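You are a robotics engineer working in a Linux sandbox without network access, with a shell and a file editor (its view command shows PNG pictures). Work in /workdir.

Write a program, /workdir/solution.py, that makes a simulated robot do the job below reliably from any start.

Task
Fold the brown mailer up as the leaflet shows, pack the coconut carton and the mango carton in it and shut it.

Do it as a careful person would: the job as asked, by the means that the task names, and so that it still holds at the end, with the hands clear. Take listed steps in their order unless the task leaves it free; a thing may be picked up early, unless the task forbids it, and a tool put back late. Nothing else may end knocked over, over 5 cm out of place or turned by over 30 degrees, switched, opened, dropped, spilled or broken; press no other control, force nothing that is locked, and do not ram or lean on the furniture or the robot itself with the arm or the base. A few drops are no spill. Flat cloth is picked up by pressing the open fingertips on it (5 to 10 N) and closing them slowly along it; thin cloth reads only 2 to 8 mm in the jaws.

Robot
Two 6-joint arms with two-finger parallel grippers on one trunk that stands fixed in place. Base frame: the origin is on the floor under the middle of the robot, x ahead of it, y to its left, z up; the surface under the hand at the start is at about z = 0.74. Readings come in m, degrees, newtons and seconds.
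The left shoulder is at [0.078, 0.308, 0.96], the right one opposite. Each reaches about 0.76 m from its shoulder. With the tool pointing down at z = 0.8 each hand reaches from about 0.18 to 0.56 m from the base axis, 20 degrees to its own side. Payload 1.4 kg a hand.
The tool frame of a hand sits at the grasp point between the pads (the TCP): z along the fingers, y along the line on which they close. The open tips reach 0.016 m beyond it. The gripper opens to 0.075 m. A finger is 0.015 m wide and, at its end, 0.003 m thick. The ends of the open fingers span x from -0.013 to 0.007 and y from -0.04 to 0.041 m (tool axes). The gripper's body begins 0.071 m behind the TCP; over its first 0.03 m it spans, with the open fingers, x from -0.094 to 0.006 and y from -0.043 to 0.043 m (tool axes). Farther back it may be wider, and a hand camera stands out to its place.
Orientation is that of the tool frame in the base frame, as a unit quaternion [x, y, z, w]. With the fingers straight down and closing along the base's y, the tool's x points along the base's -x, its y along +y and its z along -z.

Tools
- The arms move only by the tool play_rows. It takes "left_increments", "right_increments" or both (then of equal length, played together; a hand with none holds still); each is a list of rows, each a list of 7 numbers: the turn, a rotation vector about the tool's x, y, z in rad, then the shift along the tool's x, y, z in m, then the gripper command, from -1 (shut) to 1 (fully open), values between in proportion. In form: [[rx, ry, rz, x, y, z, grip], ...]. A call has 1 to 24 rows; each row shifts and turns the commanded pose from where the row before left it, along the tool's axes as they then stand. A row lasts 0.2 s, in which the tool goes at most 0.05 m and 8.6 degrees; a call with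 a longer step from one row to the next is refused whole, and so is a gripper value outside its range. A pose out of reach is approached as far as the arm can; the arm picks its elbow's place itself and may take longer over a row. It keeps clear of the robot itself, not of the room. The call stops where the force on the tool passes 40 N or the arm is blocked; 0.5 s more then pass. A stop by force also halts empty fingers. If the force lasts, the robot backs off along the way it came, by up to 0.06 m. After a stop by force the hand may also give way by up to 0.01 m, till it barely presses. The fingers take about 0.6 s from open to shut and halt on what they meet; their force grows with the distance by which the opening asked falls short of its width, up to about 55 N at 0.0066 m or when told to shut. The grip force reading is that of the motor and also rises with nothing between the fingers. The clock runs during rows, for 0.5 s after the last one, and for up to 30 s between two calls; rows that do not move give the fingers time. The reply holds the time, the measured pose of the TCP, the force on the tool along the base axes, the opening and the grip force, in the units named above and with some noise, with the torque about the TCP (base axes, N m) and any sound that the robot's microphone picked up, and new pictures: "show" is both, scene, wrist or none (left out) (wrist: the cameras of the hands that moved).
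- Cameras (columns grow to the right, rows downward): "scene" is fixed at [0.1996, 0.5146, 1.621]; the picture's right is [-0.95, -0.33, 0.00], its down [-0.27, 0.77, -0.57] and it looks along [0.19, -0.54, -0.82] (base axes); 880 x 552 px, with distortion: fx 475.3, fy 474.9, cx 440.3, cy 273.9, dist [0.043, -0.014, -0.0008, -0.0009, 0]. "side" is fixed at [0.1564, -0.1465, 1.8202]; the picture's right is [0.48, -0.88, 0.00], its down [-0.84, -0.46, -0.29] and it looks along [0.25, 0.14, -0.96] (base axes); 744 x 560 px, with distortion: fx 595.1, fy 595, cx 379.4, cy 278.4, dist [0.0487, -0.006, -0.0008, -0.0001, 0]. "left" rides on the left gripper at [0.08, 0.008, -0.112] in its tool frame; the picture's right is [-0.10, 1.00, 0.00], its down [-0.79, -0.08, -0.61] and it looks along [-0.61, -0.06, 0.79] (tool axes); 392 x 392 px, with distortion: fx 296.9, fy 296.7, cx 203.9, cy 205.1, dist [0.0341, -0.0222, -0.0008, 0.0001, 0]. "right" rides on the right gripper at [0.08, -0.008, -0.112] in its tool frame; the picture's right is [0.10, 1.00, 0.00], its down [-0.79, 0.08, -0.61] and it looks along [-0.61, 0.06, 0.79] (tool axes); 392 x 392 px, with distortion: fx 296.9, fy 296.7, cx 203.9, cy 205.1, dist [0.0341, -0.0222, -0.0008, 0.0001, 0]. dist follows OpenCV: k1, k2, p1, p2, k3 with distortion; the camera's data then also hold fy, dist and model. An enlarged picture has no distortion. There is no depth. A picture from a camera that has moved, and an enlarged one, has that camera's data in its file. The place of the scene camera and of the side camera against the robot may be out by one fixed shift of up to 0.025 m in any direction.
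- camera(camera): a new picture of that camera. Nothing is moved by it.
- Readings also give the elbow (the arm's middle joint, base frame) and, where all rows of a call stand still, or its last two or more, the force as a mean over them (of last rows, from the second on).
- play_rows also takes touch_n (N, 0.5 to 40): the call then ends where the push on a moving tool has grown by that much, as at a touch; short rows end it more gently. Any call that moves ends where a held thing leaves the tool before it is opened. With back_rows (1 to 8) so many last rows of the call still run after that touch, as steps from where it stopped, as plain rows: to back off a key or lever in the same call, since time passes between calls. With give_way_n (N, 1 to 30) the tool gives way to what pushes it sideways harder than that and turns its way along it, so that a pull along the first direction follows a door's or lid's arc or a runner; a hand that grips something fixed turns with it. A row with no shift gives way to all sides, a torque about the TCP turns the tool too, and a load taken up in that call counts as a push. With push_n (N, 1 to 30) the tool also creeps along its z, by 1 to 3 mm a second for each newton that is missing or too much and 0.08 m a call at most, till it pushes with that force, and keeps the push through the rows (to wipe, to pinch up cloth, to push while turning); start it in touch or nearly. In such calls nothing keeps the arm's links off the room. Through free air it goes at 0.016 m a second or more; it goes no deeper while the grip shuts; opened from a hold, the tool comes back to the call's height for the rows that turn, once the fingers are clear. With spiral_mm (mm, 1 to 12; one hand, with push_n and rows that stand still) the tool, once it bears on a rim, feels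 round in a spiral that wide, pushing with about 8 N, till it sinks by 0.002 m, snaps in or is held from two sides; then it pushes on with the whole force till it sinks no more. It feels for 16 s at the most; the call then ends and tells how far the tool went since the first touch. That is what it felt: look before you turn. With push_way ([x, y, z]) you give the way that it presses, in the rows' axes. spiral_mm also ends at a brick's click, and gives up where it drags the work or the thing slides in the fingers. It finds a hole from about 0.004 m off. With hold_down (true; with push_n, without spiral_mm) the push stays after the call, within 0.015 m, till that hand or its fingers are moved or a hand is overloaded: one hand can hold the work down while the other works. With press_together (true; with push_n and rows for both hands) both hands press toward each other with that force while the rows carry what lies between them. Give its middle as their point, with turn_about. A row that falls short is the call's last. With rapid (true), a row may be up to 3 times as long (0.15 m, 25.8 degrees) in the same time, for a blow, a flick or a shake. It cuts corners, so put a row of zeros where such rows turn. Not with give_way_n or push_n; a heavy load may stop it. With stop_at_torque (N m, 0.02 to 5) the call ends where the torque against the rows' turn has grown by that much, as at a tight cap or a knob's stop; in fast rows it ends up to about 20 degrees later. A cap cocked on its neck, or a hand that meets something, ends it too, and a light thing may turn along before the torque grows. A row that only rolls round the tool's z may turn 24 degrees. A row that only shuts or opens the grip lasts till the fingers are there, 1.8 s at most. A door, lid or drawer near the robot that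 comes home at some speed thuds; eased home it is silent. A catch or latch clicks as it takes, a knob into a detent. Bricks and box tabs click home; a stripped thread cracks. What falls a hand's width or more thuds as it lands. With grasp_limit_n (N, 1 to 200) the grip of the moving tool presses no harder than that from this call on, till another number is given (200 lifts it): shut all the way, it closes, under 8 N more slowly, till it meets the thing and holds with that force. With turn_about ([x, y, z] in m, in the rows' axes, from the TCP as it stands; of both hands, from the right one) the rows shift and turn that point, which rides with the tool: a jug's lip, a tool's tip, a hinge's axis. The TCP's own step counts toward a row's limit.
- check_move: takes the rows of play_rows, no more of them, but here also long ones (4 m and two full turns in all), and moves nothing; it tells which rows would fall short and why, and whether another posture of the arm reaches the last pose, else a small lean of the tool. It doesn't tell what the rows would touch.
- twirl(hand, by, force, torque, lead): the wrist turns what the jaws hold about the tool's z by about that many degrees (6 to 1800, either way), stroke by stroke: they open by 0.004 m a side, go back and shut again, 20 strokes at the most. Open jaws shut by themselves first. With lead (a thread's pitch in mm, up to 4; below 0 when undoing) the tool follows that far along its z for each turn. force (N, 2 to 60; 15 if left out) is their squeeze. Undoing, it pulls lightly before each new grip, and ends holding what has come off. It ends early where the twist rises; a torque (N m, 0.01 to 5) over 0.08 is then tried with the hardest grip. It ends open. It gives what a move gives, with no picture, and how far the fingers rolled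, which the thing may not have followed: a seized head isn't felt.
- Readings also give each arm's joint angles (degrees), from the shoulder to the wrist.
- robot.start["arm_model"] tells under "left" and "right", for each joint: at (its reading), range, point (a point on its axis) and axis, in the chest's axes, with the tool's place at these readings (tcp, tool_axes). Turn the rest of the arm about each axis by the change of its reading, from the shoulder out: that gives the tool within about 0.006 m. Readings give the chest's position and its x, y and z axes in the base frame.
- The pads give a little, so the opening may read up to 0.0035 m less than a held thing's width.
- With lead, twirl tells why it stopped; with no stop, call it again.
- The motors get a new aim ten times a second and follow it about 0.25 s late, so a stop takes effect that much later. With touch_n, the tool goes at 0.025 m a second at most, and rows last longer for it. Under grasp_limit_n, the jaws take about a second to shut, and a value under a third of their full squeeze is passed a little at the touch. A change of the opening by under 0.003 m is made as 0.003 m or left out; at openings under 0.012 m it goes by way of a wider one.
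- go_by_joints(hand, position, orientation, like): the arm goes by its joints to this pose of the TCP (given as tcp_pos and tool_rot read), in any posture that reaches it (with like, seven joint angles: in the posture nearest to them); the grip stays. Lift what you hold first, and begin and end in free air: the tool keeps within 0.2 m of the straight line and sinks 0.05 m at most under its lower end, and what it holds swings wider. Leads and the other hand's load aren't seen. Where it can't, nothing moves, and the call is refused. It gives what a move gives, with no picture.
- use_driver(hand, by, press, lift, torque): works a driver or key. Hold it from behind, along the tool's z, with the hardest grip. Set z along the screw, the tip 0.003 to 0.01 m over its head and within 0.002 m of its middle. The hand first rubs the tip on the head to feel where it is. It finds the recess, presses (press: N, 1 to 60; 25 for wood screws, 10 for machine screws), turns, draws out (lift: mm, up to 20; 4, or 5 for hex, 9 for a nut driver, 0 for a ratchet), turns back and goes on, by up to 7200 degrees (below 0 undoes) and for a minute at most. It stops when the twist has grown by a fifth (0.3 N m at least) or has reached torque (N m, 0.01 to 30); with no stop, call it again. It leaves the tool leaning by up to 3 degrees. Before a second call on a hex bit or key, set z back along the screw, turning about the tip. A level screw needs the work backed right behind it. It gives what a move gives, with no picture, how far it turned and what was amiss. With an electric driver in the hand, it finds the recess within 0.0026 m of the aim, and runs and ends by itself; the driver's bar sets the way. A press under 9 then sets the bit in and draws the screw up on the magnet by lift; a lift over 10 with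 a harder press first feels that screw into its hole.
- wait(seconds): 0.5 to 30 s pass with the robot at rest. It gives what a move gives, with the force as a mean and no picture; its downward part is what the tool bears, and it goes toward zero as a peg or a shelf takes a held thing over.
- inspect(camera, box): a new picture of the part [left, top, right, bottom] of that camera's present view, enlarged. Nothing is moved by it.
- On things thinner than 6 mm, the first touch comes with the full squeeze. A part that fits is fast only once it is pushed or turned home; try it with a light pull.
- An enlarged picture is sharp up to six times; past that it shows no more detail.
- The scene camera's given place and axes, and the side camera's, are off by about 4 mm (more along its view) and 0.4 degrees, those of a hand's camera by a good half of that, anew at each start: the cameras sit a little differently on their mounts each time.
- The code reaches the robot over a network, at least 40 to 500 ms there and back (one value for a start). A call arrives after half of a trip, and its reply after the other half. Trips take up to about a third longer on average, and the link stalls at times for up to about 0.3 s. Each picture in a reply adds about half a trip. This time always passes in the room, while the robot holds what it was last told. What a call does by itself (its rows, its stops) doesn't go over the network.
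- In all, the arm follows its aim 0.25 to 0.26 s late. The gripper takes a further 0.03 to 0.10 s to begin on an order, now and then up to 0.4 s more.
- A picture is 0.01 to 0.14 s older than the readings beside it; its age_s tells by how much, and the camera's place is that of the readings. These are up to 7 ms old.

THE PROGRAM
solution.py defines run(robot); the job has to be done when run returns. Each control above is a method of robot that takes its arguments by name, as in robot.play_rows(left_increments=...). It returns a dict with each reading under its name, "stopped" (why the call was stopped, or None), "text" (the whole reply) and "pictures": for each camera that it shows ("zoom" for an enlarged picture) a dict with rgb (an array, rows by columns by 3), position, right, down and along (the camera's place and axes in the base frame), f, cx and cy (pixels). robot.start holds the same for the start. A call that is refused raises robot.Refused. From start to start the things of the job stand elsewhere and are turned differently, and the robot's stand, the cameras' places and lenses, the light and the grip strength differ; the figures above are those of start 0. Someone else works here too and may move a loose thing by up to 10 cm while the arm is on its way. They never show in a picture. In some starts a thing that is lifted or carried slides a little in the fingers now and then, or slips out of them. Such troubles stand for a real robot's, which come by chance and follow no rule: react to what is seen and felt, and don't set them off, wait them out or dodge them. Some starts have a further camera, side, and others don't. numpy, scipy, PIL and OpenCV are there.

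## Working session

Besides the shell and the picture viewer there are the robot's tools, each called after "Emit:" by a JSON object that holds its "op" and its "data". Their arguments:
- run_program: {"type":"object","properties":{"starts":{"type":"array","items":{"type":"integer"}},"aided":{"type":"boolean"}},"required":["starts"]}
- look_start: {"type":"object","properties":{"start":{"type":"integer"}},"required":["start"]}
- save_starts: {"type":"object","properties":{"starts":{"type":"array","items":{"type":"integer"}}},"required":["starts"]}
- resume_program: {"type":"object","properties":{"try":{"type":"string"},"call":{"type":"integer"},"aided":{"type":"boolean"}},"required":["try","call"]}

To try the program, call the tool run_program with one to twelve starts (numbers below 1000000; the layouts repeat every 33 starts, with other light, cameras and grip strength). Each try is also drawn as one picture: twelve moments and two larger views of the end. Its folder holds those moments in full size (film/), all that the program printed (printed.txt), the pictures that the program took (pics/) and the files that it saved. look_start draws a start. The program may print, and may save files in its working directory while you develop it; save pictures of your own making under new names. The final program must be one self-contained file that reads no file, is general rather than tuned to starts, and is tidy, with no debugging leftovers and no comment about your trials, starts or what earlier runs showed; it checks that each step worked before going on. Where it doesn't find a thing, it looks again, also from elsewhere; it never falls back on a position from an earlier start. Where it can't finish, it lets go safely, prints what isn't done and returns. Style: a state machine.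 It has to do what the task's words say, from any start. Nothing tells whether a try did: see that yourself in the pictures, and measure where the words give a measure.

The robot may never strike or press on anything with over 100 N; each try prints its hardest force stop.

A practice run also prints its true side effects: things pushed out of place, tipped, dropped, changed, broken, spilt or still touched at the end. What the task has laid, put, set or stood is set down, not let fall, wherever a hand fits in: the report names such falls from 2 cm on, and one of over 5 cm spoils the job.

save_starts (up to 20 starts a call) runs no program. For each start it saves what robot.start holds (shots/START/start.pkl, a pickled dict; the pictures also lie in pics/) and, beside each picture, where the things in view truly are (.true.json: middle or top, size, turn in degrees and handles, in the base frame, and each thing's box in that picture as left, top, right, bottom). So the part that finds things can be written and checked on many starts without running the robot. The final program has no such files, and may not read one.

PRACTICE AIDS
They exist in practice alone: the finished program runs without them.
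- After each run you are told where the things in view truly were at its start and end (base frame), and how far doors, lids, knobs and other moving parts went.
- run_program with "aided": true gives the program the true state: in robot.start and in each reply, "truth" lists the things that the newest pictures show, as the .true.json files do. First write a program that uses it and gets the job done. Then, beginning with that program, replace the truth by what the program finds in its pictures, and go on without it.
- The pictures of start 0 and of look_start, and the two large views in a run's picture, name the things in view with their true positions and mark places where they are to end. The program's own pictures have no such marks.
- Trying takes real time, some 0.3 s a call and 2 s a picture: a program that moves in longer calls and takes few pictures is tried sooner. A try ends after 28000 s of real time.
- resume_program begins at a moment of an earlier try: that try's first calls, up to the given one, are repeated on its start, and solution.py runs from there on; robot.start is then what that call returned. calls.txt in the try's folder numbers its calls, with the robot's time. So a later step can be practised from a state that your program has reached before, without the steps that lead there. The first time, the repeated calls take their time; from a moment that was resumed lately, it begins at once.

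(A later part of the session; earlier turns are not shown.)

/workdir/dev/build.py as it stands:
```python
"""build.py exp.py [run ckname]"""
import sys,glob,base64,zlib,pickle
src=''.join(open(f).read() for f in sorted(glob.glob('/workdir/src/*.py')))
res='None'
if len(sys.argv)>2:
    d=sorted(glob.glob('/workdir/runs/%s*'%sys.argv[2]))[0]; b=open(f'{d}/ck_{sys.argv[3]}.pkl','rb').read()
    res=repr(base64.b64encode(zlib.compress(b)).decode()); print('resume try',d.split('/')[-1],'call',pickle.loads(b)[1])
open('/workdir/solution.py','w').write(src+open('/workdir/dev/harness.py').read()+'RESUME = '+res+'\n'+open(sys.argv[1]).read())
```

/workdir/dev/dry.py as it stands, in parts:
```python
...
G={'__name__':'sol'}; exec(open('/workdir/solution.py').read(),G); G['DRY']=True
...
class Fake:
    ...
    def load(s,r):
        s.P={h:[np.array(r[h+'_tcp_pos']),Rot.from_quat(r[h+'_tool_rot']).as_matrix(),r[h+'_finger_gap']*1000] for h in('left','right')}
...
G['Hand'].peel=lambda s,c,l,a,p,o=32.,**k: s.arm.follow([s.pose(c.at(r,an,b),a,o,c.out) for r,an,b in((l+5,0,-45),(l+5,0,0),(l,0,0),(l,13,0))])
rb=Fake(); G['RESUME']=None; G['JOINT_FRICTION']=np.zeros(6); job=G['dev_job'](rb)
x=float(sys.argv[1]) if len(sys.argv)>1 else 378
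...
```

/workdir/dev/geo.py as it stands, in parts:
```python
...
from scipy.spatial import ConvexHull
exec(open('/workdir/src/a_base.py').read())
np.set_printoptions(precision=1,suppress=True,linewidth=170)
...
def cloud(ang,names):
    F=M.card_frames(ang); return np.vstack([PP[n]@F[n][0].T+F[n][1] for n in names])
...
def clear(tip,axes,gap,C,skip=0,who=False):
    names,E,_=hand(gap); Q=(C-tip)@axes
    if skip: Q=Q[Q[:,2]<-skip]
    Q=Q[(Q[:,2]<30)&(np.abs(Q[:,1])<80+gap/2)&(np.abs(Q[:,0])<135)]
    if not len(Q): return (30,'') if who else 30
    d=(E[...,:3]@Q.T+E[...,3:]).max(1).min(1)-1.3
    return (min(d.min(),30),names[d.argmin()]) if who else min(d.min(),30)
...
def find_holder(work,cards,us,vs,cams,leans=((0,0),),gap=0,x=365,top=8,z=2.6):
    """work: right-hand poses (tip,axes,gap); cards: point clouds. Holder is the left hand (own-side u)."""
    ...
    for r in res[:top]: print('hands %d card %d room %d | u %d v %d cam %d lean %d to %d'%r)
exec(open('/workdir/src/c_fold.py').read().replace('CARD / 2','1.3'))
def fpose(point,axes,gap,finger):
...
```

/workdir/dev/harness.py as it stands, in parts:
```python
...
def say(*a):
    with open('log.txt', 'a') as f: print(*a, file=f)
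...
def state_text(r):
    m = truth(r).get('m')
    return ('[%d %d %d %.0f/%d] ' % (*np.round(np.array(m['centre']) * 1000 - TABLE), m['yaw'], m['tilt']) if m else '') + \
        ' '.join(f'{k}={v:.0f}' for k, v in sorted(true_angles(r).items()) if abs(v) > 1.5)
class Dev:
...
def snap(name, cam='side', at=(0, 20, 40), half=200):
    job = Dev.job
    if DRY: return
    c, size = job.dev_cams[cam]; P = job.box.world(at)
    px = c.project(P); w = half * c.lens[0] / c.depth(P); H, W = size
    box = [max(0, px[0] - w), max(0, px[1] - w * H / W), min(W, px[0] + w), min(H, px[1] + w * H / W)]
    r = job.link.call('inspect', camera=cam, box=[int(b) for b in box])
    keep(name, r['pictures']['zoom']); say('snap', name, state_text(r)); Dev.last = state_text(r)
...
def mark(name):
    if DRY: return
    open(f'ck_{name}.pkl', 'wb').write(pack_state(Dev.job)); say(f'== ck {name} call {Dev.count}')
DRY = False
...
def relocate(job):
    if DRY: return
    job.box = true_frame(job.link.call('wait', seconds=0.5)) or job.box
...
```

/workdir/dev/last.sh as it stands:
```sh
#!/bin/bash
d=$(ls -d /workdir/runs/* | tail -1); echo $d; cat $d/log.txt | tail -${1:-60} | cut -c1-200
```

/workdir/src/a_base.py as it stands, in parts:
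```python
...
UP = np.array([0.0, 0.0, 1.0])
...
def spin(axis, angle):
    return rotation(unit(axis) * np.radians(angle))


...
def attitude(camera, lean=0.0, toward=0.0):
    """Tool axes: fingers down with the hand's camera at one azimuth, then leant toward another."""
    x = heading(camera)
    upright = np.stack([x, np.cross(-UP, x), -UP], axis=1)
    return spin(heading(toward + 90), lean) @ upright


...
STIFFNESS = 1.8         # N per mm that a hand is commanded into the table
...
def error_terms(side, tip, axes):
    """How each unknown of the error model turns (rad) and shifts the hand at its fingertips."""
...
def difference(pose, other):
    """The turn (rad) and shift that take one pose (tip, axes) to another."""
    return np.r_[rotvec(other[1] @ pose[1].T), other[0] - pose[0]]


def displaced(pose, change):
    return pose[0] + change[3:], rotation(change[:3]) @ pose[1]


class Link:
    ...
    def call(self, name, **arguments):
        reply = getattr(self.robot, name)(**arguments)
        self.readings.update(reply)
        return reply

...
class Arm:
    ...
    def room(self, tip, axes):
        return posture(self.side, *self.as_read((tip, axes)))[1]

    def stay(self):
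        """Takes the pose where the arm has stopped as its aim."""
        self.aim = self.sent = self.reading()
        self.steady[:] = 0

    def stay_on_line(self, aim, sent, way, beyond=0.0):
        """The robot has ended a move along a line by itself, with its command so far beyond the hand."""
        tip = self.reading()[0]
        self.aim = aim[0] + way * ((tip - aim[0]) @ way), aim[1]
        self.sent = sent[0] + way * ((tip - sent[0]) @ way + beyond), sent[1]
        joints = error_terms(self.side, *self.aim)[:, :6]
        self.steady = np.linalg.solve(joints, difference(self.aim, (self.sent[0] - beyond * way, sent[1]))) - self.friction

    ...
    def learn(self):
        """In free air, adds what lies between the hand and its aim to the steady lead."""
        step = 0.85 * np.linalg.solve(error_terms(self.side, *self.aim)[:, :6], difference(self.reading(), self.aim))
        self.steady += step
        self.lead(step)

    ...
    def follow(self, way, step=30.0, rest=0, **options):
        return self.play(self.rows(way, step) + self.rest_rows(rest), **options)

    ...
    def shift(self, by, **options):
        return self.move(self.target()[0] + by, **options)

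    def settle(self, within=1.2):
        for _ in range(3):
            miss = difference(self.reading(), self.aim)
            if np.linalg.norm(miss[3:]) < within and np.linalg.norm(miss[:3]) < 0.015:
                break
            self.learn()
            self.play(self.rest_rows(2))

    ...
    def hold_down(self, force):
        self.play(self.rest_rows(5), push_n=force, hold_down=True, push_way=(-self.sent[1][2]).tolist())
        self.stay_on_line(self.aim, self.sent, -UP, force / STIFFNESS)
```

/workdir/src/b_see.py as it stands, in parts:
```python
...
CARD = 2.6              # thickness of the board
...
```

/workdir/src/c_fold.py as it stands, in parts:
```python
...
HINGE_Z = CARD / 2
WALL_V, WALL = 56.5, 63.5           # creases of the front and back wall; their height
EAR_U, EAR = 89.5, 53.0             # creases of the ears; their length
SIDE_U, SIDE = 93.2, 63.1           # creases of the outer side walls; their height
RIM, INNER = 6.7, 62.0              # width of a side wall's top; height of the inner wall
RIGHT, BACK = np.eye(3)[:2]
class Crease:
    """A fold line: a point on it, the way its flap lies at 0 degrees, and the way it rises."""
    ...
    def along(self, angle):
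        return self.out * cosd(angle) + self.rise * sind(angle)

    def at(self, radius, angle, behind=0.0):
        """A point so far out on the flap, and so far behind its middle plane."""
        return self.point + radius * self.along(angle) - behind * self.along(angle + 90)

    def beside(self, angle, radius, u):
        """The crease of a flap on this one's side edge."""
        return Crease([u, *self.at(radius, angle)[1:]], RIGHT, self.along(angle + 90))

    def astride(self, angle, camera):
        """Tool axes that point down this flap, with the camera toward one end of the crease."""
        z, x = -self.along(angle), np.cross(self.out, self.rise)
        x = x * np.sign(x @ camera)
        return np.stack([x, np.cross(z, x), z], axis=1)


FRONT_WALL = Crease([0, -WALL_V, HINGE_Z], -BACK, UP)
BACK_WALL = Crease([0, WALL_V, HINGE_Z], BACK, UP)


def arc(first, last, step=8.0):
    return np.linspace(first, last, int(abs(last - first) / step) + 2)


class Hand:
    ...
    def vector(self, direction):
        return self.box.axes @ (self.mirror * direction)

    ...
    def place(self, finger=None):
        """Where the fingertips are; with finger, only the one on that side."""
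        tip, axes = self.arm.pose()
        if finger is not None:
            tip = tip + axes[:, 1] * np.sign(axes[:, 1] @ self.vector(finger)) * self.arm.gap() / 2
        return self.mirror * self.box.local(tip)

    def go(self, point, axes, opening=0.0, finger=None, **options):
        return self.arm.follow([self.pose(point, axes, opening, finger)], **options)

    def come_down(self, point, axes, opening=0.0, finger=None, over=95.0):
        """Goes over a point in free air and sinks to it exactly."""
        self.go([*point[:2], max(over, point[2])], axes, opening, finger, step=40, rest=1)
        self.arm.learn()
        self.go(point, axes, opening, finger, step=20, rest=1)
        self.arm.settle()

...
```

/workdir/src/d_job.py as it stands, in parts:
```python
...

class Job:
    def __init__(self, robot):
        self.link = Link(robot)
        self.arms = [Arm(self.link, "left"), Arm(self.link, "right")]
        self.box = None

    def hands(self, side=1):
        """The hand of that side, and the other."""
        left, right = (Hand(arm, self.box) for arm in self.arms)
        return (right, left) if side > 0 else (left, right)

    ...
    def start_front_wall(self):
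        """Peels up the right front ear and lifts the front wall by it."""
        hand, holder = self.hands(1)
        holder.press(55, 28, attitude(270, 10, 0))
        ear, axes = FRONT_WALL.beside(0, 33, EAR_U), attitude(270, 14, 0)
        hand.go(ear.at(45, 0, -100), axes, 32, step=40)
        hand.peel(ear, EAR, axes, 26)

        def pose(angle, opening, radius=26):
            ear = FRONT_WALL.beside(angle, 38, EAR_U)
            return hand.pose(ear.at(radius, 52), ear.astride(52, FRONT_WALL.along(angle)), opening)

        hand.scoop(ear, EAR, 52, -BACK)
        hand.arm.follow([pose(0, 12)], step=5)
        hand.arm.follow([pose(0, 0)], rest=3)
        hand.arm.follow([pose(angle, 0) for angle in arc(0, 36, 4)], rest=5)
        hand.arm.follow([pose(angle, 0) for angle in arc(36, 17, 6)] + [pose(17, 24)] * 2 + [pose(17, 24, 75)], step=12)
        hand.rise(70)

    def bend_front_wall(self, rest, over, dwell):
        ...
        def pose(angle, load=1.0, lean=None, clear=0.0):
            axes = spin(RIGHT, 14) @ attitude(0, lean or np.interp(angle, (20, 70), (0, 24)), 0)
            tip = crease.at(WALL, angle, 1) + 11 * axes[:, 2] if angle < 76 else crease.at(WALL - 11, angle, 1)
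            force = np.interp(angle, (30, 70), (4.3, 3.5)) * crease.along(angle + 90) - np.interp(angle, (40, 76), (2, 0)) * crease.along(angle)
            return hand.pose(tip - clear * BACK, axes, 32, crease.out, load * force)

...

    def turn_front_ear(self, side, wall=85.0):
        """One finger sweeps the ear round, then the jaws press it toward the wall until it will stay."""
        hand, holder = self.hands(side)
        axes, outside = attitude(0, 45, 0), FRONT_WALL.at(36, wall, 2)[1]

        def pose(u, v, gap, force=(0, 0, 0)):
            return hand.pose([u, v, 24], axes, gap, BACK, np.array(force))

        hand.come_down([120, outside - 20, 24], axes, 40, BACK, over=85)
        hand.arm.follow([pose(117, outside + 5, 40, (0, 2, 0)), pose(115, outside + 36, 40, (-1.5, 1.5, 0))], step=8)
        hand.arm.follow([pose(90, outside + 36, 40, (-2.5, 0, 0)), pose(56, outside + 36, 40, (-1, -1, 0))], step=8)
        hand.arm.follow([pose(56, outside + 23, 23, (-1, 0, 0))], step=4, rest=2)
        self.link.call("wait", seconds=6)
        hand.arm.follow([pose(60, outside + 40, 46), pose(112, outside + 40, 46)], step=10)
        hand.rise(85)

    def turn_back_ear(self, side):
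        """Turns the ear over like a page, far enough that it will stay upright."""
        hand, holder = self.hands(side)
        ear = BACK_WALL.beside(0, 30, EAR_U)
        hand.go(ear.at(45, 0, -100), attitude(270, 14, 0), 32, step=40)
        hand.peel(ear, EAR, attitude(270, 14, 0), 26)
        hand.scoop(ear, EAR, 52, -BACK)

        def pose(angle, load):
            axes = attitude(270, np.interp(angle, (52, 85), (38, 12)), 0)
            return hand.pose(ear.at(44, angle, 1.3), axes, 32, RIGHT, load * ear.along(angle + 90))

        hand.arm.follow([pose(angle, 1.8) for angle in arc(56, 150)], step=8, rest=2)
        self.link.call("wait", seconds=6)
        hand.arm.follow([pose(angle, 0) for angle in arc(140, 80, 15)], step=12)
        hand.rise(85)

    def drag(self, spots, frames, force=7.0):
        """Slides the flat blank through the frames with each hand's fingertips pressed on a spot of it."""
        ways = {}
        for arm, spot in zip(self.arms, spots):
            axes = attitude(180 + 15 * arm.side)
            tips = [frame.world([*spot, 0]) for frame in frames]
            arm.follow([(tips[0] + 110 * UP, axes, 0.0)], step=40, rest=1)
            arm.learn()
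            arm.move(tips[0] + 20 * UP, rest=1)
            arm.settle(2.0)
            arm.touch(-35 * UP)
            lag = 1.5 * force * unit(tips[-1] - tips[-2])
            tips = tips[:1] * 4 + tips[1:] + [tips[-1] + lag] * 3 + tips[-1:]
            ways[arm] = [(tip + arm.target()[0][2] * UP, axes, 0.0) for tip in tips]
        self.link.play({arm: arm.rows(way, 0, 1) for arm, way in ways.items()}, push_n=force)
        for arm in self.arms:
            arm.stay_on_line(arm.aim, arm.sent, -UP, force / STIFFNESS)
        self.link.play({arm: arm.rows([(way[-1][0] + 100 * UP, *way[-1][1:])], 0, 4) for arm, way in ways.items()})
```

```bash
cd /workdir; python - <<'E'
s=open('src/d_job.py').read()
i=s.index('    def turn_front_ear('); j=s.index('    def turn_back_ear(')
s=s[:i]+'''    def turn_front_ear(self, side, wall=85.0, over=150.0):
        """Takes the ear from above and turns it about its crease, far enough that it will stay."""
        hand, holder = self.hands(side)
        ear = FRONT_WALL.beside(wall, 40, EAR_U)

        def pose(angle, opening=0.0, lift=0.0):
            axes = spin(ear.along(angle + 90), TILT) @ spin(FRONT_WALL.along(wall), angle) @ spin(RIGHT, 90 - wall) @ attitude(180)
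            return hand.pose(ear.at(38, angle) + lift * UP, axes, opening)

        hand.arrive([pose(8, 34, 45), pose(8, 34)])
        hand.arm.follow([pose(8)], rest=3)
        hand.arm.follow([pose(angle) for angle in arc(8, over)], step=12, rest=1)
        self.link.call("wait", seconds=6)
        hand.arm.follow([pose(angle) for angle in arc(over, 92)] + [pose(92, 24)] * 2 + [pose(92, 24, 45)], step=15)

'''+s[j:]
s=s.replace("class Job:","TILT = -20\n\n\nclass Job:")
open('src/d_job.py','w').write(s)
s=open('src/c_fold.py').read()
i=s.index('    def come_down('); 
s=s[:i]+'''    def arrive(self, way, within=1.5):
        """Goes to the first pose in free air, then exactly to the last."""
        self.arm.follow(way[:1], step=40, rest=1)
        self.arm.learn()
        self.arm.follow(way[1:], step=20, rest=1)
        self.arm.settle(within)

    def come_down(self, point, axes, opening=0.0, finger=None, over=95.0):
        self.arrive([self.pose([*point[:2], z], axes, opening, finger) for z in (max(over, point[2]), point[2])])

    def rise(self, to=100.0):
        self.arm.shift(UP * max(0.0, to - self.place()[2]))

    def feel(self, point, axes, opening=0.0, finger=None):
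        """Sets a fingertip down on what lies flat at a point; tells at what height that is."""
        self.go(np.array(point) - 5 * UP, axes, opening, finger, step=4, rest=2)
        return self.place(finger)[2]

    def press(self, u, v, axes, force=23.0):
        """Holds the mailer's floor down with the closed fingertips."""
        self.come_down([u, v, 14], axes)
        level = self.feel([u, v, CARD], axes)
        self.arm.follow([self.pose([u, v, level], axes, force=-0.8 * force * UP)], step=4)
        self.arm.hold_down(force)

    def peel(self, crease, length, axes, push, opening=32.0):
        """Bends a flap up off the table by the friction of one finger's pad, pressed against its edge."""
        self.come_down(crease.at(length + 6, 0, -10), axes, opening, crease.out, over=40)
        level = self.feel(crease.at(length + 6, 0, HINGE_Z), axes, opening, crease.out) - HINGE_Z - 1.5
        way = [(length + 3, 0), (length - 15, 0)] + [(length - push, lift) for lift in (1, 3, 5, 7, 9, 12, 15, 18, 21)]
        way += [(length - push - 3, 24), (length - push - 6, 27), (length - push - 8, 30)]
        self.arm.follow([self.pose(crease.at(radius, 0, -level - lift), axes, opening, crease.out)
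                         for radius, lift in way], step=4, rest=5)
        self.go(crease.at(length + 14, 0, -level - 16), axes, opening, crease.out, step=12)
        return level + HINGE_Z + 1.5

    def scoop(self, crease, length, angle, camera, opening=32.0):
        """Gets one finger under a flap that stands a little open, and swings it up between the jaws."""
        axes = crease.astride(min(angle, 52), camera)
        self.come_down(crease.at(length + 8, 0, -10), axes, opening, crease.out, over=12)
        level = self.feel(crease.at(length + 8, 0, 0), axes, opening, crease.out) - HINGE_Z
        way = [self.pose(crease.at(radius, 0, -level - lift), axes, opening, crease.out)
               for radius, lift in ((length + 4, 1.5), (length - 12, 1.5))]
        way += [self.pose(crease.at(length - 14, a, 1), crease.astride(max(a, 52), camera), opening, crease.out)
                for a in arc(10, angle)]
        self.arm.follow(way, step=6)
'''
open('src/c_fold.py','w').write(s)
s=open('src/a_base.py').read()
s=s.replace('''        self.stay_on_line(self.aim, self.sent, -UP, force / STIFFNESS)''','''        self.stay_on_line(self.aim, self.sent, -UP, force / STIFFNESS)''')
open('src/a_base.py','w').write(s)
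E
cat > /tmp/e.py <<'E'
def experiment(job):
    Dev.all = False
    relocate(job)
    hand, holder = job.hands(1)
    hand.go([130, -80, 120], attitude(300, 10, 0), 32)
    holder.rise(60)
    holder.press(55, 28, attitude(270, 10, 0))
    relocate(job); mark('wall'); Dev.all = True
    job.turn_front_ear(1, 85)
    relocate(job); mark('fe'); Dev.all = False
    job.turn_back_ear(1)
    snap('ears'); mark('be')
E
for t in 20 -20; do sed -i "s/^TILT = .*/TILT = $t/" src/d_job.py; python dev/build.py /tmp/e.py 036 wall; python dev/dry.py; done
```

```text
resume try 036_start32 call 195
call 5 ['l'] {'TABLE': (5, 'f+1_1')}
call 6 ['l'] {'TABLE': (-52, 'f+1_1')}
call 7 ['l'] {'TABLE': (-52, 'f+1_1')}
-- wall
call 12 ['r'] {'HANDS': (0, ('j4', 'j45'))}
call 13 ['r'] {'HANDS': (0, ('fore', 'j4'))}
-- fe
call 18 ['r'] {'TABLE': (0, 'f-1_1')}
call 19 ['r'] {'TABLE': (2, 'f-1_1')}
-- be
calls 22 time 66
resume try 036_start32 call 195
call 5 ['l'] {'TABLE': (5, 'f+1_1')}
call 6 ['l'] {'TABLE': (-52, 'f+1_1')}
call 7 ['l'] {'TABLE': (-52, 'f+1_1')}
-- wall
call 8 ['r'] {'ROOM': (-4, array([ 38.,  18., 116.,  53.,  70., 122.]))}
call 9 ['r'] {'ROOM': (-4, array([ 38.,  24., 120.,  43.,  70., 122.]))}
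call 10 ['r'] {'ROOM': (-4, array([ 38.,  24., 120.,  43.,  70., 122.]))}
call 11 ['r'] {'ROOM': (-4, array([ 38.,  24., 120.,  43.,  70., 122.]))}
-- fe
call 18 ['r'] {'TABLE': (0, 'f-1_1')}
call 19 ['r'] {'TABLE': (2, 'f-1_1')}
-- be
calls 22 time 66
```

```bash
cd /workdir; cp /tmp/e.py /tmp/e_ears.py; cat > /tmp/e.py <<'E'
def experiment(job):
    Dev.quiet = True
    hand, holder = job.hands(1)
    for (u, v), axes in (((170, -100), attitude(270)), ((60, 0), attitude(0, 14, 270))):
        hand.come_down([u, v, 14], axes)
        hand.feel([u, v, CARD], axes)
        for d in ((0,0,-8),(0,0,-12),(25,0,-12),(0,0,-12),(-25,0,-12),(0,25,-12),(0,0,-12),(0,-25,-12),(0,0,-14),(0,0,-6),(0,0,-2)):
            hand.go(np.array([u, v, 0]) + d, axes, step=6, rest=4)
        hand.rise(60)
E
python dev/build.py /tmp/e.py 019 canon
```

```text
resume try 019_start32 call 113
```

Emit:
{"op": "resume_program", "data": {"try": "019_start32", "call": 113, "aided": true}}

```text
start 32: the program ran to its end; ended at 274 s after 36 calls; force stops 1, the hardest at 44 N; side effects: none; picture: runs/037_start32/film.png
truly, at the start (base frame, m): brown mailer middle [0.347, -0.007, 0.741], turned -97.0 degrees; coconut carton middle [0.411, 0.362, 0.75], turned -127.0 degrees; brown mailer inside top [0.351, -0.007, 0.743], turned -97.0 degrees; mango carton middle [0.432, -0.413, 0.75], turned 156.0 degrees; brown mailer left inner wall middle [0.369, 0.186, 0.741], turned to 0.0 degrees (shut 90.0, open 0.0); brown mailer left wall top middle [0.365, 0.152, 0.741], turned to 0.0 degrees (shut 90.0, open 0.0); brown mailer right inner wall middle [0.325, -0.2, 0.741], turned to 0.0 degrees (shut 90.0, open 0.0); brown mailer right wall top middle [0.329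, -0.166, 0.741], turned to 0.0 degrees (shut 90.0, open 0.0); brown mailer left outer wall middle [0.361, 0.117, 0.741], turned to -0.0 degrees (shut 90.0, open 0.0); brown mailer right outer wall middle [0.333, -0.131, 0.741], turned to -0.0 degrees (shut 90.0, open 0.0); brown mailer right back ear middle [0.42, -0.131, 0.741], turned to 0.0 degrees (shut 90.0, open 0.0); brown mailer left front ear middle [0.274, 0.117, 0.741], turned to -0.0 degrees (shut 90.0, open 0.0); brown mailer left back ear middle [0.446, 0.097, 0.741], turned to 0.0 degrees (shut 90.0, open 0.0); brown mailer right front ear middle [0.248, -0.111, 0.741], turned to -0.0 degrees (shut 90.0, open 0.0); brown mailer right lid wing middle [0.509, -0.131, 0.741], turned to 0.0 degrees (shut 90.0, open 0.0); brown mailer back wall middle [0.435, -0.017, 0.741], turned to -0.0 degrees (shut 90.0, open 0.0)
truly, at the end (base frame, m): brown mailer middle [0.382, -0.004, 0.741], turned -93.0 degrees; coconut carton middle [0.411, 0.362, 0.75], turned -127.0 degrees; brown mailer inside top [0.386, -0.004, 0.743], turned -93.0 degrees; mango carton middle [0.432, -0.413, 0.75], turned 156.0 degrees; brown mailer right outer wall middle [0.376, -0.129, 0.742], turned to 0.0 degrees (shut 90.0, open 0.0); brown mailer right front ear middle [0.29, -0.115, 0.742], turned to 0.0 degrees (shut 90.0, open 0.0); brown mailer front wall middle [0.294, 0.0, 0.742], turned to 0.0 degrees (shut 90.0, open 0.0); brown mailer right wall top middle [0.375, -0.163, 0.742], turned to -0.0 degrees (shut 90.0, open 0.0); brown mailer right back ear middle [0.463, -0.122, 0.742], turned to 0.0 degrees (shut 90.0, open 0.0); brown mailer back wall middle [0.47, -0.008, 0.741], turned to -0.0 degrees (shut 90.0, open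 0.0); brown mailer right inner wall middle [0.373, -0.198, 0.742], turned to 0.0 degrees (shut 90.0, open 0.0); brown mailer left outer wall middle [0.387, 0.121, 0.742], turned to 0.1 degrees (shut 90.0, open 0.0); brown mailer right lid wing middle [0.552, -0.117, 0.742], turned to 0.0 degrees (shut 90.0, open 0.0); brown mailer left front ear middle [0.3, 0.115, 0.742], turned to 0.0 degrees (shut 90.0, open 0.0); brown mailer lid middle [0.556, -0.012, 0.741], turned to 0.0 degrees (shut 90.0, open 0.0); brown mailer left back ear middle [0.473, 0.107, 0.742], turned to 0.0 degrees (shut 90.0, open 0.0)
truly, parts that move: brown mailer left inner wall turns from 90 (shut) to 0 (open) degrees: 0 at the start, 0 to 0.1 on the way, 0.1 at the end; brown mailer left wall top turns from 90 (shut) to 0 (open) degrees: 0 at the start, -0.1 to 0 on the way, -0.1 at the end; brown mailer right inner wall turns from 90 (shut) to 0 (open) degrees: 0 at the start, 0 to 0 on the way, 0 at the end; brown mailer right wall top turns from 90 (shut) to 0 (open) degrees: 0 at the start, 0 to 0 on the way, -0 at the end; brown mailer left outer wall turns from 90 (shut) to 0 (open) degrees: -0 at the start, -0 to 0.1 on the way, 0.1 at the end; brown mailer right outer wall turns from 90 (shut) to 0 (open) degrees: -0 at the start, -0 to -0 on the way, 0 at the end; brown mailer right back ear turns from 90 (shut) to 0 (open) degrees: 0 at the start, 0 to 0 on the way, 0 at the end; brown mailer left front ear turns from 90 (shut) to 0 (open) degrees: -0 at the start, -0 to -0 on the way, 0 at the end
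```

```bash
cd /workdir; cat > /tmp/k.py <<'E'
import pickle,glob,numpy as np
exec(open('/workdir/src/a_base.py').read())
np.set_printoptions(precision=2,suppress=True,linewidth=170)
f=sorted(glob.glob('runs/*/data.pkl'))[-1]
T=[];Q=[];N=[]
for side,sent,read,F,M,stop,n in pickle.load(open(f,'rb')):
    if read[0][2]>8: continue
    J=error_terms(side,*read)[:,:6]
    dq=np.linalg.solve(error_terms(side,*displaced(read,difference(read,sent)/2))[:,:6],difference(read,sent))
    Mt=M+np.cross(-0.016*read[1][:,2],F); T.append(-(J[:3].T@Mt+J[3:].T@F/1000)); Q.append(dq); N.append(read[0][0]>330)
    print(n,'d',(sent[0]-read[0]).round(),'z',read[0][2].round(1),'F',F,stop)
T,Q,N=map(np.array,(T,Q,N))
for j in range(6):
    A=np.c_[T[:,j],N,~N]; x,res,*_=np.linalg.lstsq(A,Q[:,j],rcond=None)
    print(j,'k',round(1/x[0],1),'res deg',np.degrees(np.std(A@x-Q[:,j])).round(2),'range',np.ptp(T[:,j]).round(2),np.degrees(x[1:]))
E
python /tmp/k.py
```

```text
119 d [ -8. -10.  -3.] z -0.8 F [-1.1 -1.1 10.2] False
120 d [ -5. -10.  -7.] z -2.4 F [ 2.  -0.5 28.2] False
121 d [-3. -9. -9.] z -4.2 F [ 3.3 -1.9 31.5] False
122 d [ -4. -34.  -9.] z -2.8 F [ 2.   1.  30.7] False
123 d [  6.   5. -10.] z -2.8 F [ 2.1  1.6 29.1] False
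124 d [  3.  28. -10.] z -2.6 F [ 0.2 -0.5 29.7] False
125 d [28.  2. -6.] z -7.0 F [-1.2  3.2 37.8] False
126 d [  3.   1. -10.] z -2.3 F [ 1.5  0.7 19.2] True
127 d [-18.   3.  -8.] z -3.7 F [ 5.9 -2.2 29.1] False
128 d [  6.   0. -12.] z -3.6 F [ 5.6 -1.1 29. ] False
129 d [ 8.  1. -2.] z -3.6 F [ 6.8 -1.6 29.2] False
130 d [8. 1. 2.] z -3.6 F [ 5.6 -1.2 29. ] False
137 d [5. 6. 3.] z 3.8 F [-5.5 -0.2 16.9] False
138 d [ 6.  7. -2.] z 2.6 F [-6.9  2.9 25.5] False
139 d [ 6.  8. -3.] z 0.1 F [-8.8  2.6 30.6] False
140 d [  6. -10.  -1.] z -0.6 F [-10.6   7.5  29.7] False
141 d [ 2.  6. -5.] z 2.0 F [-8.2  1.8 28.8] False
142 d [ 4. 28. -4.] z 1.9 F [-4.  -4.9 18.7] False
143 d [26. 11. -0.] z -0.3 F [-11.9   5.3  32.5] False
144 d [ 2.  9. -3.] z 2.6 F [-5.9  2.5 25. ] False
145 d [-19.   7.  -6.] z 4.4 F [ 5.2  0.1 12. ] False
146 d [ 0.  7. -6.] z 1.1 F [-9.3  3.  29. ] False
147 d [1. 7. 2.] z 4.0 F [-2.   1.9 13.5] False
148 d [1. 6. 5.] z 4.8 F [0.1 0.9 7.6] False
0 k 386.0 res deg 1.54 range 6.12 [-0.15  0.77]
1 k 351.1 res deg 1.26 range 9.01 [-1.17 -1.08]
2 k 861.4 res deg 2.01 range 5.08 [-0.38  1.7 ]
3 k 29.3 res deg 2.0 range 2.87 [-1.19 -3.41]
4 k 22.0 res deg 0.87 range 3.06 [ 1.03 -0.96]
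5 k 8.5 res deg 1.79 range 0.74 [-0.7   0.95]
```

```bash
cd /workdir; d=runs/037_start32; cut -c1-190 $d/full.txt | head -20; tail -36 $d/calls.txt | head -16 | cut -c1-260
```

```text
#114 209s r tip 171 -98 91 |e 1 2 -4 |F 1 -1 0 |g 0  [378 -2 2 -93/0] 
#115 211s r tip 168 -99 17 |e -2 1 3 |F 1 0 1 |g 0  [378 -2 2 -93/0] 
#116 212s r tip 170 -98 14 |e 0 2 -0 |F -1 1 1 |g 0  [378 -2 2 -93/0] 
#117 213s r tip 171 -101 14 |e 1 -1 -0 |F -1 1 -1 |g 0  [378 -2 2 -93/0] 
#118 214s r tip 170 -101 14 |e 0 -1 -0 |F -1 0 -1 |g 0  [378 -2 2 -93/0] 
#119 217s r tip 171 -101 -1 |e 1 -1 2 |F 1 -1 10 |g 0  [378 -2 2 -93/0] 
#120 218s r tip 171 -103 -2 |e 1 -3 6 |F 0 2 28 |g 0  [378 -2 2 -93/0] 
#121 220s r tip 173 -105 -4 |e 3 -5 8 |F 2 3 32 |g 0  [378 -2 2 -93/0] 
#122 222s r tip 174 -103 -3 |e -21 -3 9 |F -1 2 31 |g 0 right hand out of reach, approached as far as the arm can: row 3 (row 3: the arm would meet the robot's body; short by 0.005 m and 0.0
#123 223s r tip 174 -103 -3 |e 4 -3 9 |F -2 2 29 |g 0 right hand out of reach, approached as far as the arm can: row 1 (row 1: the arm would meet the robot's body; short by 0.007 m and 2.0 d
#124 224s r tip 173 -104 -3 |e 28 -4 10 |F 0 0 30 |g 0 right hand out of reach, approached as far as the arm can: row 1 (row 1: the arm would meet the robot's body; short by 0.004 m and 0.0 
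#125 227s r tip 175 -103 -5 |e 5 -28 7 |F -3 -1 38 |g 0  [378 -2 2 -93/0] 
#126 228s r tip 170 -101 -1 |e -0 -1 11 |F -1 1 19 |g 1 STOP stopped in row 3 (right hand): the force on the tool passed its limit   [378 -2 2 -93/0] 
#127 230s r tip 171 -106 -3 |e 0 19 9 |F 2 6 29 |g 1 right hand out of reach, approached as far as the arm can: row 3 (row 3: the arm would meet the robot's body; short by 0.005 m and 1.0 de
#128 231s r tip 171 -106 -3 |e 1 -6 11 |F 1 6 29 |g 1 right hand out of reach, approached as far as the arm can: row 1 (row 1: the arm would meet the robot's body; short by 0.006 m and 1.0 d
#129 232s r tip 171 -106 -3 |e 1 -6 3 |F 1 7 29 |g 1 right hand out of reach, approached as far as the arm can: row 1 (row 1: the arm would meet the robot's body; short by 0.004 m and 2.0 de
#130 233s r tip 171 -106 -3 |e 1 -6 -1 |F 1 6 29 |g 1 right hand out of reach, approached as far as the arm can: row 1 (row 1: the arm would meet the robot's body; short by 0.007 m and 3.0 d
#131 234s r tip 174 -108 53 |e 3 -2 -7 |F 0 0 -2 |g 0  [378 -2 2 -93/0] 
#132 238s r tip 62 -5 87 |e 2 -5 -8 |F 1 0 1 |g 0  [378 -2 2 -93/0] 
#133 240s r tip 61 -1 13 |e 1 -1 -1 |F 1 -0 0 |g 0  [378 -2 2 -93/0] 
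114 208.6 s play_rows
115 210.8 s play_rows
116 212.0 s play_rows
117 213.3 s play_rows
118 214.5 s play_rows
119 216.7 s play_rows
120 218.5 s play_rows
121 220.3 s play_rows
122 221.7 s play_rows
123 222.7 s play_rows
124 223.9 s play_rows
125 226.8 s play_rows
126 228.2 s play_rows
127 229.6 s play_rows
128 230.7 s play_rows
129 231.7 s play_rows
```

```bash
cd /workdir; sed -i 's/^JOINT_STIFFNESS = .*/JOINT_STIFFNESS = np.array([350, 500, 500, 17, 11, 8.0])    # N m per rad/' src/a_base.py; sed -i 's/np.interp(angle, (30, 70), (4.3, 3.5))/4.5/' src/d_job.py; cat > /tmp/h.py <<'E'
exec(open('/workdir/dev/geo.py').read())
wall=85; ear=FRONT_WALL.beside(wall,40,EAR_U)
def pose(a,T):
    return ear.at(38,a), spin(ear.along(a+90),T)@spin(FRONT_WALL.along(wall),a)@spin(RIGHT,90-wall)@attitude(180),0
C=[cloud({'front':85},['front','feL'])]
for T in (-25,-15,-8,0,10):
    print('T',T,pose(0,T)[1][:,2].round(2),[round(room(*pose(a,T)[:2],378)) for a in (-10,0,10,50,100,150)], [round(clear(*pose(a,T),cloud({'front':85},['front']))) for a in (0,90,150)])
    find_holder([pose(a,T) for a in range(0,151,15)],C,(40,55,70),(-10,10,28,42),(240,270,300),((0,0),(10,0)),x=378,top=2)
E
python /tmp/h.py
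```

```text
T -25 [ 0.4  0.1 -0.9] [-27, -17, -6, 39, 46, 46] [15, 17, 1]
hands 20 card 30 room 36 | u 40 v 10 cam 300 lean 0 to 0
hands 30 card 30 room 29 | u 40 v 28 cam 300 lean 0 to 0
T -15 [ 0.3  0.1 -1. ] [-20, -10, 1, 44, 57, 58] [21, 23, 3]
hands 21 card 30 room 42 | u 40 v 28 cam 300 lean 10 to 0
hands 29 card 30 room 36 | u 40 v 42 cam 300 lean 10 to 0
T -8 [ 0.1  0.1 -1. ] [-16, -5, 6, 47, 58, 58] [25, 27, 5]
hands 20 card 30 room 55 | u 70 v -10 cam 270 lean 10 to 0
hands 28 card 30 room 52 | u 70 v 10 cam 270 lean 10 to 0
T 0 [ 0.   0.1 -1. ] [-12, 0, 11, 51, 47, 47] [29, 30, 6]
hands 22 card 30 room 45 | u 70 v 42 cam 270 lean 10 to 0
hands 16 card 30 room 49 | u 70 v 28 cam 270 lean 10 to 0
T 10 [-0.2  0.1 -1. ] [-6, 6, 17, 49, 34, 32] [25, 26, 8]
hands 3 card 30 room 45 | u 70 v 42 cam 270 lean 10 to 0
hands 2 card 16 room 58 | u 70 v -10 cam 240 lean 10 to 0
```

```bash
cd /workdir; python - <<'E'
s=open('src/d_job.py').read()
s=s.replace("TILT = -20\n\n\n","")
i=s.index('    def turn_front_ear('); j=s.index('    def turn_back_ear(')
s=s[:i]+'''    def turn_front_ear(self, side, wall=85.0, over=150.0):
        """Pushes the ear round near its foot, where that doesn't tip the wall, far enough that it will stay."""
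        hand, holder = self.hands(side)
        ear = FRONT_WALL.beside(wall, 8, EAR_U)

        def pose(angle, load=0.0):
            axes = attitude(np.interp(angle, (30, 150), (205, 250)), 17, np.interp(angle, (0, 90, 150), (295, 355, 385)))
            tip = ear.at(39, angle, np.interp(angle, (0, 70), (4.5, 7.5)))
            return hand.pose([*tip[:2], np.interp(angle, (0, 70), (9, 13))], axes, force=load * ear.along(angle + 90))

        tip, axes, _ = pose(-22)
        hand.arrive([(tip + 70 * UP - hand.vector(6 * BACK), axes, 0), (tip, axes, 0)], 2.0)
        for part in np.array_split(arc(0, over), 6):
            hand.arm.follow([pose(angle, 2.2) for angle in part], step=8)
        self.link.call("wait", seconds=6)
        hand.arm.follow([pose(angle) for angle in arc(over - 10, 72, 15)], step=12)
        hand.rise(85)

'''+s[j:]
s=s.replace("FRONT_WALL.beside(0, 33, EAR_U)","FRONT_WALL.beside(0, 26, EAR_U)")
open('src/d_job.py','w').write(s)
s=open('dev/dry.py').read()
s=s.replace("rb=Fake();","G['Arm'].exerting=lambda s,t,a,f:(t,a); G['Hand'].feel=lambda s,p,a,o=0.,f=None:(s.go(p,a,o,f),p[2])[1]\nrb=Fake();")
open('dev/dry.py','w').write(s)
E
cp /tmp/e_ears.py /tmp/e.py; python dev/build.py /tmp/e.py 036 wall; python dev/dry.py
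```

```text
resume try 036_start32 call 195
-- wall
-- fe
-- be
calls 26 time 56
```

Emit:
{"op": "resume_program", "data": {"try": "036_start32", "call": 195, "aided": true}}

```text
start 32: the program ran to its end; ended at 537 s after 43 calls; force stops 0; side effects: mailer is still touched; picture: runs/038_start32/film.png
truly, at the start (base frame, m): brown mailer middle [0.347, -0.007, 0.741], turned -97.0 degrees; coconut carton middle [0.411, 0.362, 0.75], turned -127.0 degrees; brown mailer inside top [0.351, -0.007, 0.743], turned -97.0 degrees; mango carton middle [0.432, -0.413, 0.75], turned 156.0 degrees; brown mailer left inner wall middle [0.369, 0.186, 0.741], turned to 0.0 degrees (shut 90.0, open 0.0); brown mailer left wall top middle [0.365, 0.152, 0.741], turned to 0.0 degrees (shut 90.0, open 0.0); brown mailer right inner wall middle [0.325, -0.2, 0.741], turned to 0.0 degrees (shut 90.0, open 0.0); brown mailer right wall top middle [0.329, -0.166, 0.741], turned to 0.0 degrees (shut 90.0, open 0.0); brown mailer left outer wall middle [0.361, 0.117, 0.741], turned to -0.0 degrees (shut 90.0, open 0.0); brown mailer right outer wall middle [0.333, -0.131, 0.741], turned to -0.0 degrees (shut 90.0, open 0.0); brown mailer right back ear middle [0.42, -0.131, 0.741], turned to 0.0 degrees (shut 90.0, open 0.0); brown mailer left front ear middle [0.274, 0.117, 0.741], turned to -0.0 degrees (shut 90.0, open 0.0); brown mailer left back ear middle [0.446, 0.097, 0.741], turned to 0.0 degrees (shut 90.0, open 0.0); brown mailer right front ear middle [0.248, -0.111, 0.741], turned to -0.0 degrees (shut 90.0, open 0.0); brown mailer right lid wing middle [0.509, -0.131, 0.741], turned to 0.0 degrees (shut 90.0, open 0.0); brown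 mailer back wall middle [0.435, -0.017, 0.741], turned to -0.0 degrees (shut 90.0, open 0.0)
truly, at the end (base frame, m): brown mailer middle [0.381, -0.004, 0.741], turned -91.0 degrees; coconut carton middle [0.411, 0.362, 0.75], turned -127.0 degrees; brown mailer inside top [0.385, -0.004, 0.743], turned -91.0 degrees; mango carton middle [0.432, -0.413, 0.75], turned 156.0 degrees; brown mailer right back ear middle [0.466, -0.096, 0.767], turned to 87.2 degrees (shut 90.0, open 0.0); brown mailer left outer wall middle [0.382, 0.121, 0.742], turned to 0.3 degrees (shut 90.0, open 0.0); brown mailer left back ear middle [0.469, 0.11, 0.742], turned to 0.7 degrees (shut 90.0, open 0.0); brown mailer back wall middle [0.469, -0.005, 0.741], turned to 0.0 degrees (shut 90.0, open 0.0); brown mailer left wall top middle [0.383, 0.156, 0.742], turned to -0.1 degrees (shut 90.0, open 0.0); brown mailer front wall middle [0.318, -0.003, 0.772], turned to 79.5 degrees (shut 90.0, open 0.0); brown mailer left front ear middle [0.316, 0.112, 0.77], turned to -9.7 degrees (shut 90.0, open 0.0); brown mailer right lid wing middle [0.554, -0.112, 0.742], turned to 0.0 degrees (shut 90.0, open 0.0); brown mailer right outer wall middle [0.379, -0.129, 0.741], turned to -0.0 degrees (shut 90.0, open 0.0); brown mailer left inner wall middle [0.383, 0.19, 0.742], turned to 0.0 degrees (shut 90.0, open 0.0); brown mailer right front ear middle [0.342, -0.094, 0.776], turned to 88.0 degrees (shut 90.0, open 0.0); brown mailer right wall top middle [0.378, -0.164, 0.742], turned to 1.2 degrees (shut 90.0, open 0.0)
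truly, parts that move: brown mailer left inner wall turns from 90 (shut) to 0 (open) degrees: 0 at the start, 0 to 0.1 on the way, 0 at the end; brown mailer left wall top turns from 90 (shut) to 0 (open) degrees: 0 at the start, -0.1 to 0 on the way, -0.1 at the end; brown mailer right inner wall turns from 90 (shut) to 0 (open) degrees: 0 at the start, 0 to 0 on the way, 0 at the end; brown mailer right wall top turns from 90 (shut) to 0 (open) degrees: 0 at the start, 0 to 1.3 on the way, 1.2 at the end; brown mailer left outer wall turns from 90 (shut) to 0 (open) degrees: -0 at the start, -0 to 0.6 on the way, 0.3 at the end; brown mailer right outer wall turns from 90 (shut) to 0 (open) degrees: -0 at the start, -0.8 to -0 on the way, -0 at the end; brown mailer right back ear turns from 90 (shut) to 0 (open) degrees: 0 at the start, 0 to 147.8 on the way, 87.2 at the end; brown mailer left front ear turns from 90 (shut) to 0 (open) degrees: -0 at the start, -22.4 to -0 on the way, -9.7 at the end
```

```bash
cd /workdir; dev/last.sh 70
```

```text
/workdir/runs/038_start32
#197 450s r tip 129 -78 118 |e -1 2 -2 |F 1 -2 0 |g 33 |O -5 -0 22  [381 -4 1 -91/0] feL=-10 feR=-3 front=86
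#198 451s l tip -56 30 58 |e 0 2 -2 |F -0 0 -2 |g 0  [381 -4 2 -91/0] feL=-10 feR=-3 front=86
#200 455s l tip -56 30 19 |e -1 2 5 |F 0 -0 1 |g 0  
#202 458s l tip -56 27 3 |e -1 -1 6 |F -3 -2 11 |g 0  [381 -4 1 -91/0] feL=-10 feR=-3 front=86
#203 460s l tip -57 27 2 |e 11 -7 11 |F 0 1 19 |g 0  
#204 462s l tip -57 27 1 |e 11 -7 10 |F 0 2 24 |g 0  
== ck wall call 205
#206 467s r tip 120 -85 76 |e -4 -3 -3 |F -1 2 -1 |g 0 |O -0 1 24  
#207 469s r tip 126 -77 10 |e 2 -1 1 |F -0 0 2 |g 0 |O -1 1 23  
#208 470s r tip 122 -74 10 |e -2 2 2 |F 1 -2 1 |g 0 |O 1 0 23  
#209 471s r tip 126 -77 8 |e 2 -1 -1 |F -2 0 2 |g 0 |O -1 0 23  
#210 472s r tip 123 -76 10 |e -1 0 1 |F 1 -1 0 |g 0 |O -1 1 23  
#211 475s r tip 126 -41 12 |e 2 -4 -1 |F 1 -2 0 |g 0 |O -0 0 24  [381 -4 1 -91/0] feL=-10 feR=28 front=86
#212 476s r tip 114 -25 15 |e 2 -2 -1 |F 1 -3 1 |g 0 |O -0 -0 24  [381 -4 1 -91/0] feL=-10 feR=62 front=86
#213 478s r tip 99 -16 17 |e 1 3 1 |F 2 -2 1 |g 0 |O 1 -0 23  [381 -4 1 -91/0] feL=-10 feR=87 front=85
#214 479s r tip 81 -14 18 |e -1 5 2 |F 2 -1 1 |g 0 |O -0 -0 24  [381 -4 1 -91/0] feL=-10 feR=110 front=84
#215 481s r tip 66 -18 21 |e -1 7 5 |F 1 -1 0 |g 0 |O -0 0 24  [381 -4 1 -91/0] feL=-10 feR=129 front=82
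#216 482s r tip 56 -30 20 |e -1 8 5 |F 1 -1 0 |g 0 |O 0 1 23  [381 -4 1 -91/0] feL=-10 feR=148 front=80
#218 491s r tip 108 -26 16 |e -1 -3 3 |F -1 1 -1 |g 0 |O -2 0 25  [381 -4 1 -91/0] feL=-10 feR=88 front=80
#219 493s r tip 106 -20 84 |e -3 3 2 |F 0 1 -2 |g 0 |O -0 0 24  
== ck fe call 220
#221 497s r tip 135 93 107 |e 0 6 6 |F -0 -3 -1 |g 32 |O -1 -1 23  [381 -4 1 -91/0] feL=-10 front=80
#222 498s r tip 133 90 50 |e 0 3 6 |F 1 -2 1 |g 32 |O -0 -0 24  [381 -4 1 -91/0] feL=-10 feR=88 front=80
#223 500s r tip 133 87 16 |e -0 1 1 |F 0 0 1 |g 32 |O -1 0 24  
#224 502s r tip 132 85 3 |e -1 -1 4 |F 2 -2 10 |g 32 |O -1 -1 22  
#225 508s r tip 117 86 27 |e 24 -1 -4 |F 6 2 1 |g 33 |O 0 0 24  [381 -4 1 -91/0] beR=26 feL=-10 feR=88 front=80
#226 509s r tip 117 86 28 |e 24 -1 -4 |F 8 3 2 |g 33 |O -2 -1 24  
#227 511s r tip 142 84 16 |e 1 -2 -2 |F -1 3 -1 |g 32 |O -2 1 25  [381 -4 1 -91/0] beR=10 feL=-10 feR=88 front=80
#228 513s r tip 136 85 18 |e -2 -1 -4 |F -0 0 1 |g 32 |O -2 1 24  
#232 519s r tip 135 85 11 |e -3 -1 5 |F 3 -3 10 |g 32 |O -1 0 23  
#233 522s r tip 103 86 40 |e 1 -0 -1 |F 1 2 -3 |g 32 |O -0 -0 23  [381 -4 1 -91/0] beR=50 feL=-10 feR=88 front=80
#234 526s r tip 36 93 32 |e 1 6 4 |F 0 0 1 |g 32 |O -0 -0 23  [381 -4 1 -91/0] beR=147 feL=-10 feR=88 front=80
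#236 535s r tip 89 89 48 |e 6 2 -1 |F -1 1 -1 |g 32 |O -1 -0 24  [381 -4 1 -91/0] beR=87 feL=-10 feR=88 front=80
snap ears [381 -4 1 -91/0] beR=87 feL=-10 feR=88 front=80
== ck be call 238
```

```bash
cd /workdir; python - <<'E'
s=open('src/d_job.py').read()
s=s.replace("np.interp(angle, (0, 70), (9, 13))","np.interp(angle, (60, 150), (9, 7))")
j=s.index('    def drag(')
s=s[:j]+'''    def bend_side(self, side):
        """Raises a side strip until its outer wall stands, so that it stays half up."""
        hand, holder = self.hands(side)
        hand.go(INNER_WALL.at(50, 0, -100), attitude(270, 14, 0), 32, step=40)
        hand.peel(INNER_WALL, INNER, attitude(270, 14, 0), 22)
        hand.scoop(OUTER_WALL, STRIP, 24, -BACK)

        def pose(angle, load):
            axes = attitude(270, np.interp(angle, (52, 85), (38, 12)), 0)
            return hand.pose(OUTER_WALL.at(np.interp(angle, (24, 90), (STRIP - 15, STRIP - 22)), angle, 1.3), axes, 32, RIGHT,
                             load * OUTER_WALL.along(angle + 90))

        for part in np.array_split(arc(28, 100), 3):
            hand.arm.follow([pose(angle, 1.4) for angle in part], step=12)
        self.link.call("wait", seconds=6)
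        hand.arm.follow([pose(angle, 0) for angle in arc(90, 48, 15)], step=15)
        hand.rise(135)

    def raise_back_wall(self, to=83.0):
        """The left hand draws the back wall up by its ear, which may pivot in the light grip, and keeps it there."""
        hand, holder = self.hands(-1)
        holder.press(62, -5, attitude(0))

        def pose(angle, opening=0.0, lift=0.0, load=0.0):
            point = BACK_WALL.beside(angle, 28, EAR_U).at(34, 90)
            pull = np.cross(RIGHT, point - BACK_WALL.point)
            return hand.pose(point + lift * UP, attitude(270, np.interp(angle, (0, 85), (0, 42)), 270), opening,
                             force=load * 1000 * pull / (pull @ pull))

        hand.arrive([pose(0, 30, 50), pose(0, 30)])
        hand.arm.follow([pose(0)], rest=6, grasp_limit_n=14)
        for part in np.array_split(arc(0, to, 5), 4):
            hand.arm.follow([pose(angle, load=0.22) for angle in part], step=6)
        holder.rise(60)

    def roll_side(self, side):
        """One finger carries the inner wall over the ears and down; the other meets it outside the outer wall."""
        hand, holder = self.hands(side)
        rim = Crease([SIDE_U - RIM / 2, -14, HINGE_Z + SIDE], UP, -RIGHT)
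        axes = attitude(270, 28, 270)

        def pose(u, z, opening, force=(0, 0, 0)):
            return hand.pose([u, -14, z], axes, opening, -RIGHT, np.array(force))

        hand.arrive([pose(190, 140, 60), pose(180, 100, 60)], 3.0)
        hand.arm.follow([pose(150, 104, 60, (-1, 0, 0)), pose(120, 110, 60, (-1, 0, 0)), pose(98, 112, 60, (-2, 0, 0))], step=10)
        for part in np.array_split(arc(10, 170), 8):
            way = []
            for angle in part:
                u, _, z = rim.at(48, angle, 4)
                way.append(pose(u, z, np.interp(angle, (60, 90, 110), (60, 68, SIDE_U + 4 - rim.at(48, 110, 4)[0])) if angle < 110 else SIDE_U + 3 - u,
                                np.interp(angle, (90, 120), (2.5, 0)) * rim.along(angle + 90)))
            hand.arm.follow(way, step=6, grasp_limit_n=200)
        hand.arm.follow([hand.pose([SIDE_U - RIM / 2, -14, 16], axes)], rest=4)

'''+s[j:]
open('src/d_job.py','w').write(s)
s=open('src/c_fold.py').read()
s=s.replace("BACK_WALL = Crease([0, WALL_V, HINGE_Z], BACK, UP)\n","""BACK_WALL = Crease([0, WALL_V, HINGE_Z], BACK, UP)
OUTER_WALL = Crease([SIDE_U, 0, HINGE_Z], RIGHT, UP)
INNER_WALL = Crease([SIDE_U + SIDE + RIM, 0, HINGE_Z], RIGHT, UP)
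STRIP = SIDE + RIM + INNER
""")
open('src/c_fold.py','w').write(s)
E
cat > /tmp/e.py <<'E'
def experiment(job):
    Dev.quiet = False
    hand, holder = job.hands(1)
    if DRY: holder.press(55, 28, attitude(270, 10, 0))
    job.bend_side(1)
    relocate(job); mark('strip')
    hand, holder = job.hands(1)
    holder.rise(100); holder.go([150, -20, 130], attitude(270))
    Dev.quiet = True
    hand.go([55, 28, 150], attitude(270, 10, 0))
    hand.press(55, 28, attitude(270, 10, 0))
    job.turn_front_ear(-1, 82); say(state_text(job.link.readings))
    job.turn_back_ear(-1); say(state_text(job.link.readings))
    relocate(job); snap('ears'); mark('ears')
    hand, holder = job.hands(1)
    holder.go([130, 80, 100], attitude(270))
    hand.rise(90); Dev.quiet = False
    job.raise_back_wall()
    snap('back'); mark('back')
    if DRY: job.roll_side(1)
E
python dev/build.py /tmp/e.py 038 be; python dev/dry.py
```

```text
resume try 038_start32 call 238
call 10 ['r'] {'TABLE': (1, 'f-1_1')}
call 11 ['r'] {'TABLE': (2, 'f-1_1')}
-- strip
call 31 ['l'] {'TABLE': (5, 'f+1_1')}
call 32 ['l'] {'TABLE': (3, 'f+1_1')}
call 33 ['l'] {'TABLE': (1, 'f+1_1')}
call 34 ['l'] {'TABLE': (2, 'f+1_1')}
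call 37 ['l'] {'TABLE': (-6, 'f+1_1')}
call 38 ['l'] {'TABLE': (3, 'f+1_1')}
call 41 ['l'] {'TABLE': (5, 'f+1_1')}
-- ears
call 54 ['l'] {'HANDS': (5, ('body', 'j5'))}
call 55 ['l'] {'HANDS': (4, ('body', 'j5'))}
call 56 ['l'] {'HANDS': (5, ('body', 'j5'))}
call 57 ['l'] {'HANDS': (0, ('body', 'j5'))}
call 58 ['l'] {'HANDS': (0, ('body', 'j5'))}
call 59 ['l'] {'HANDS': (0, ('body', 'j5'))}
call 60 ['l'] {'HANDS': (0, ('body', 'j5'))}
call 61 ['r'] {'HANDS': (0, ('j5', 'j45'))}
-- back
call 62 ['r'] {'HANDS': (4, ('j5', 'plug'))}
call 70 ['r'] {'HANDS': (3, ('j5', 'j5'))}
call 71 ['r'] {'HANDS': (2, ('j5', 'j5'))}
call 72 ['r'] {'HANDS': (11, ('j5', 'j5'))}
calls 74 time 143
```

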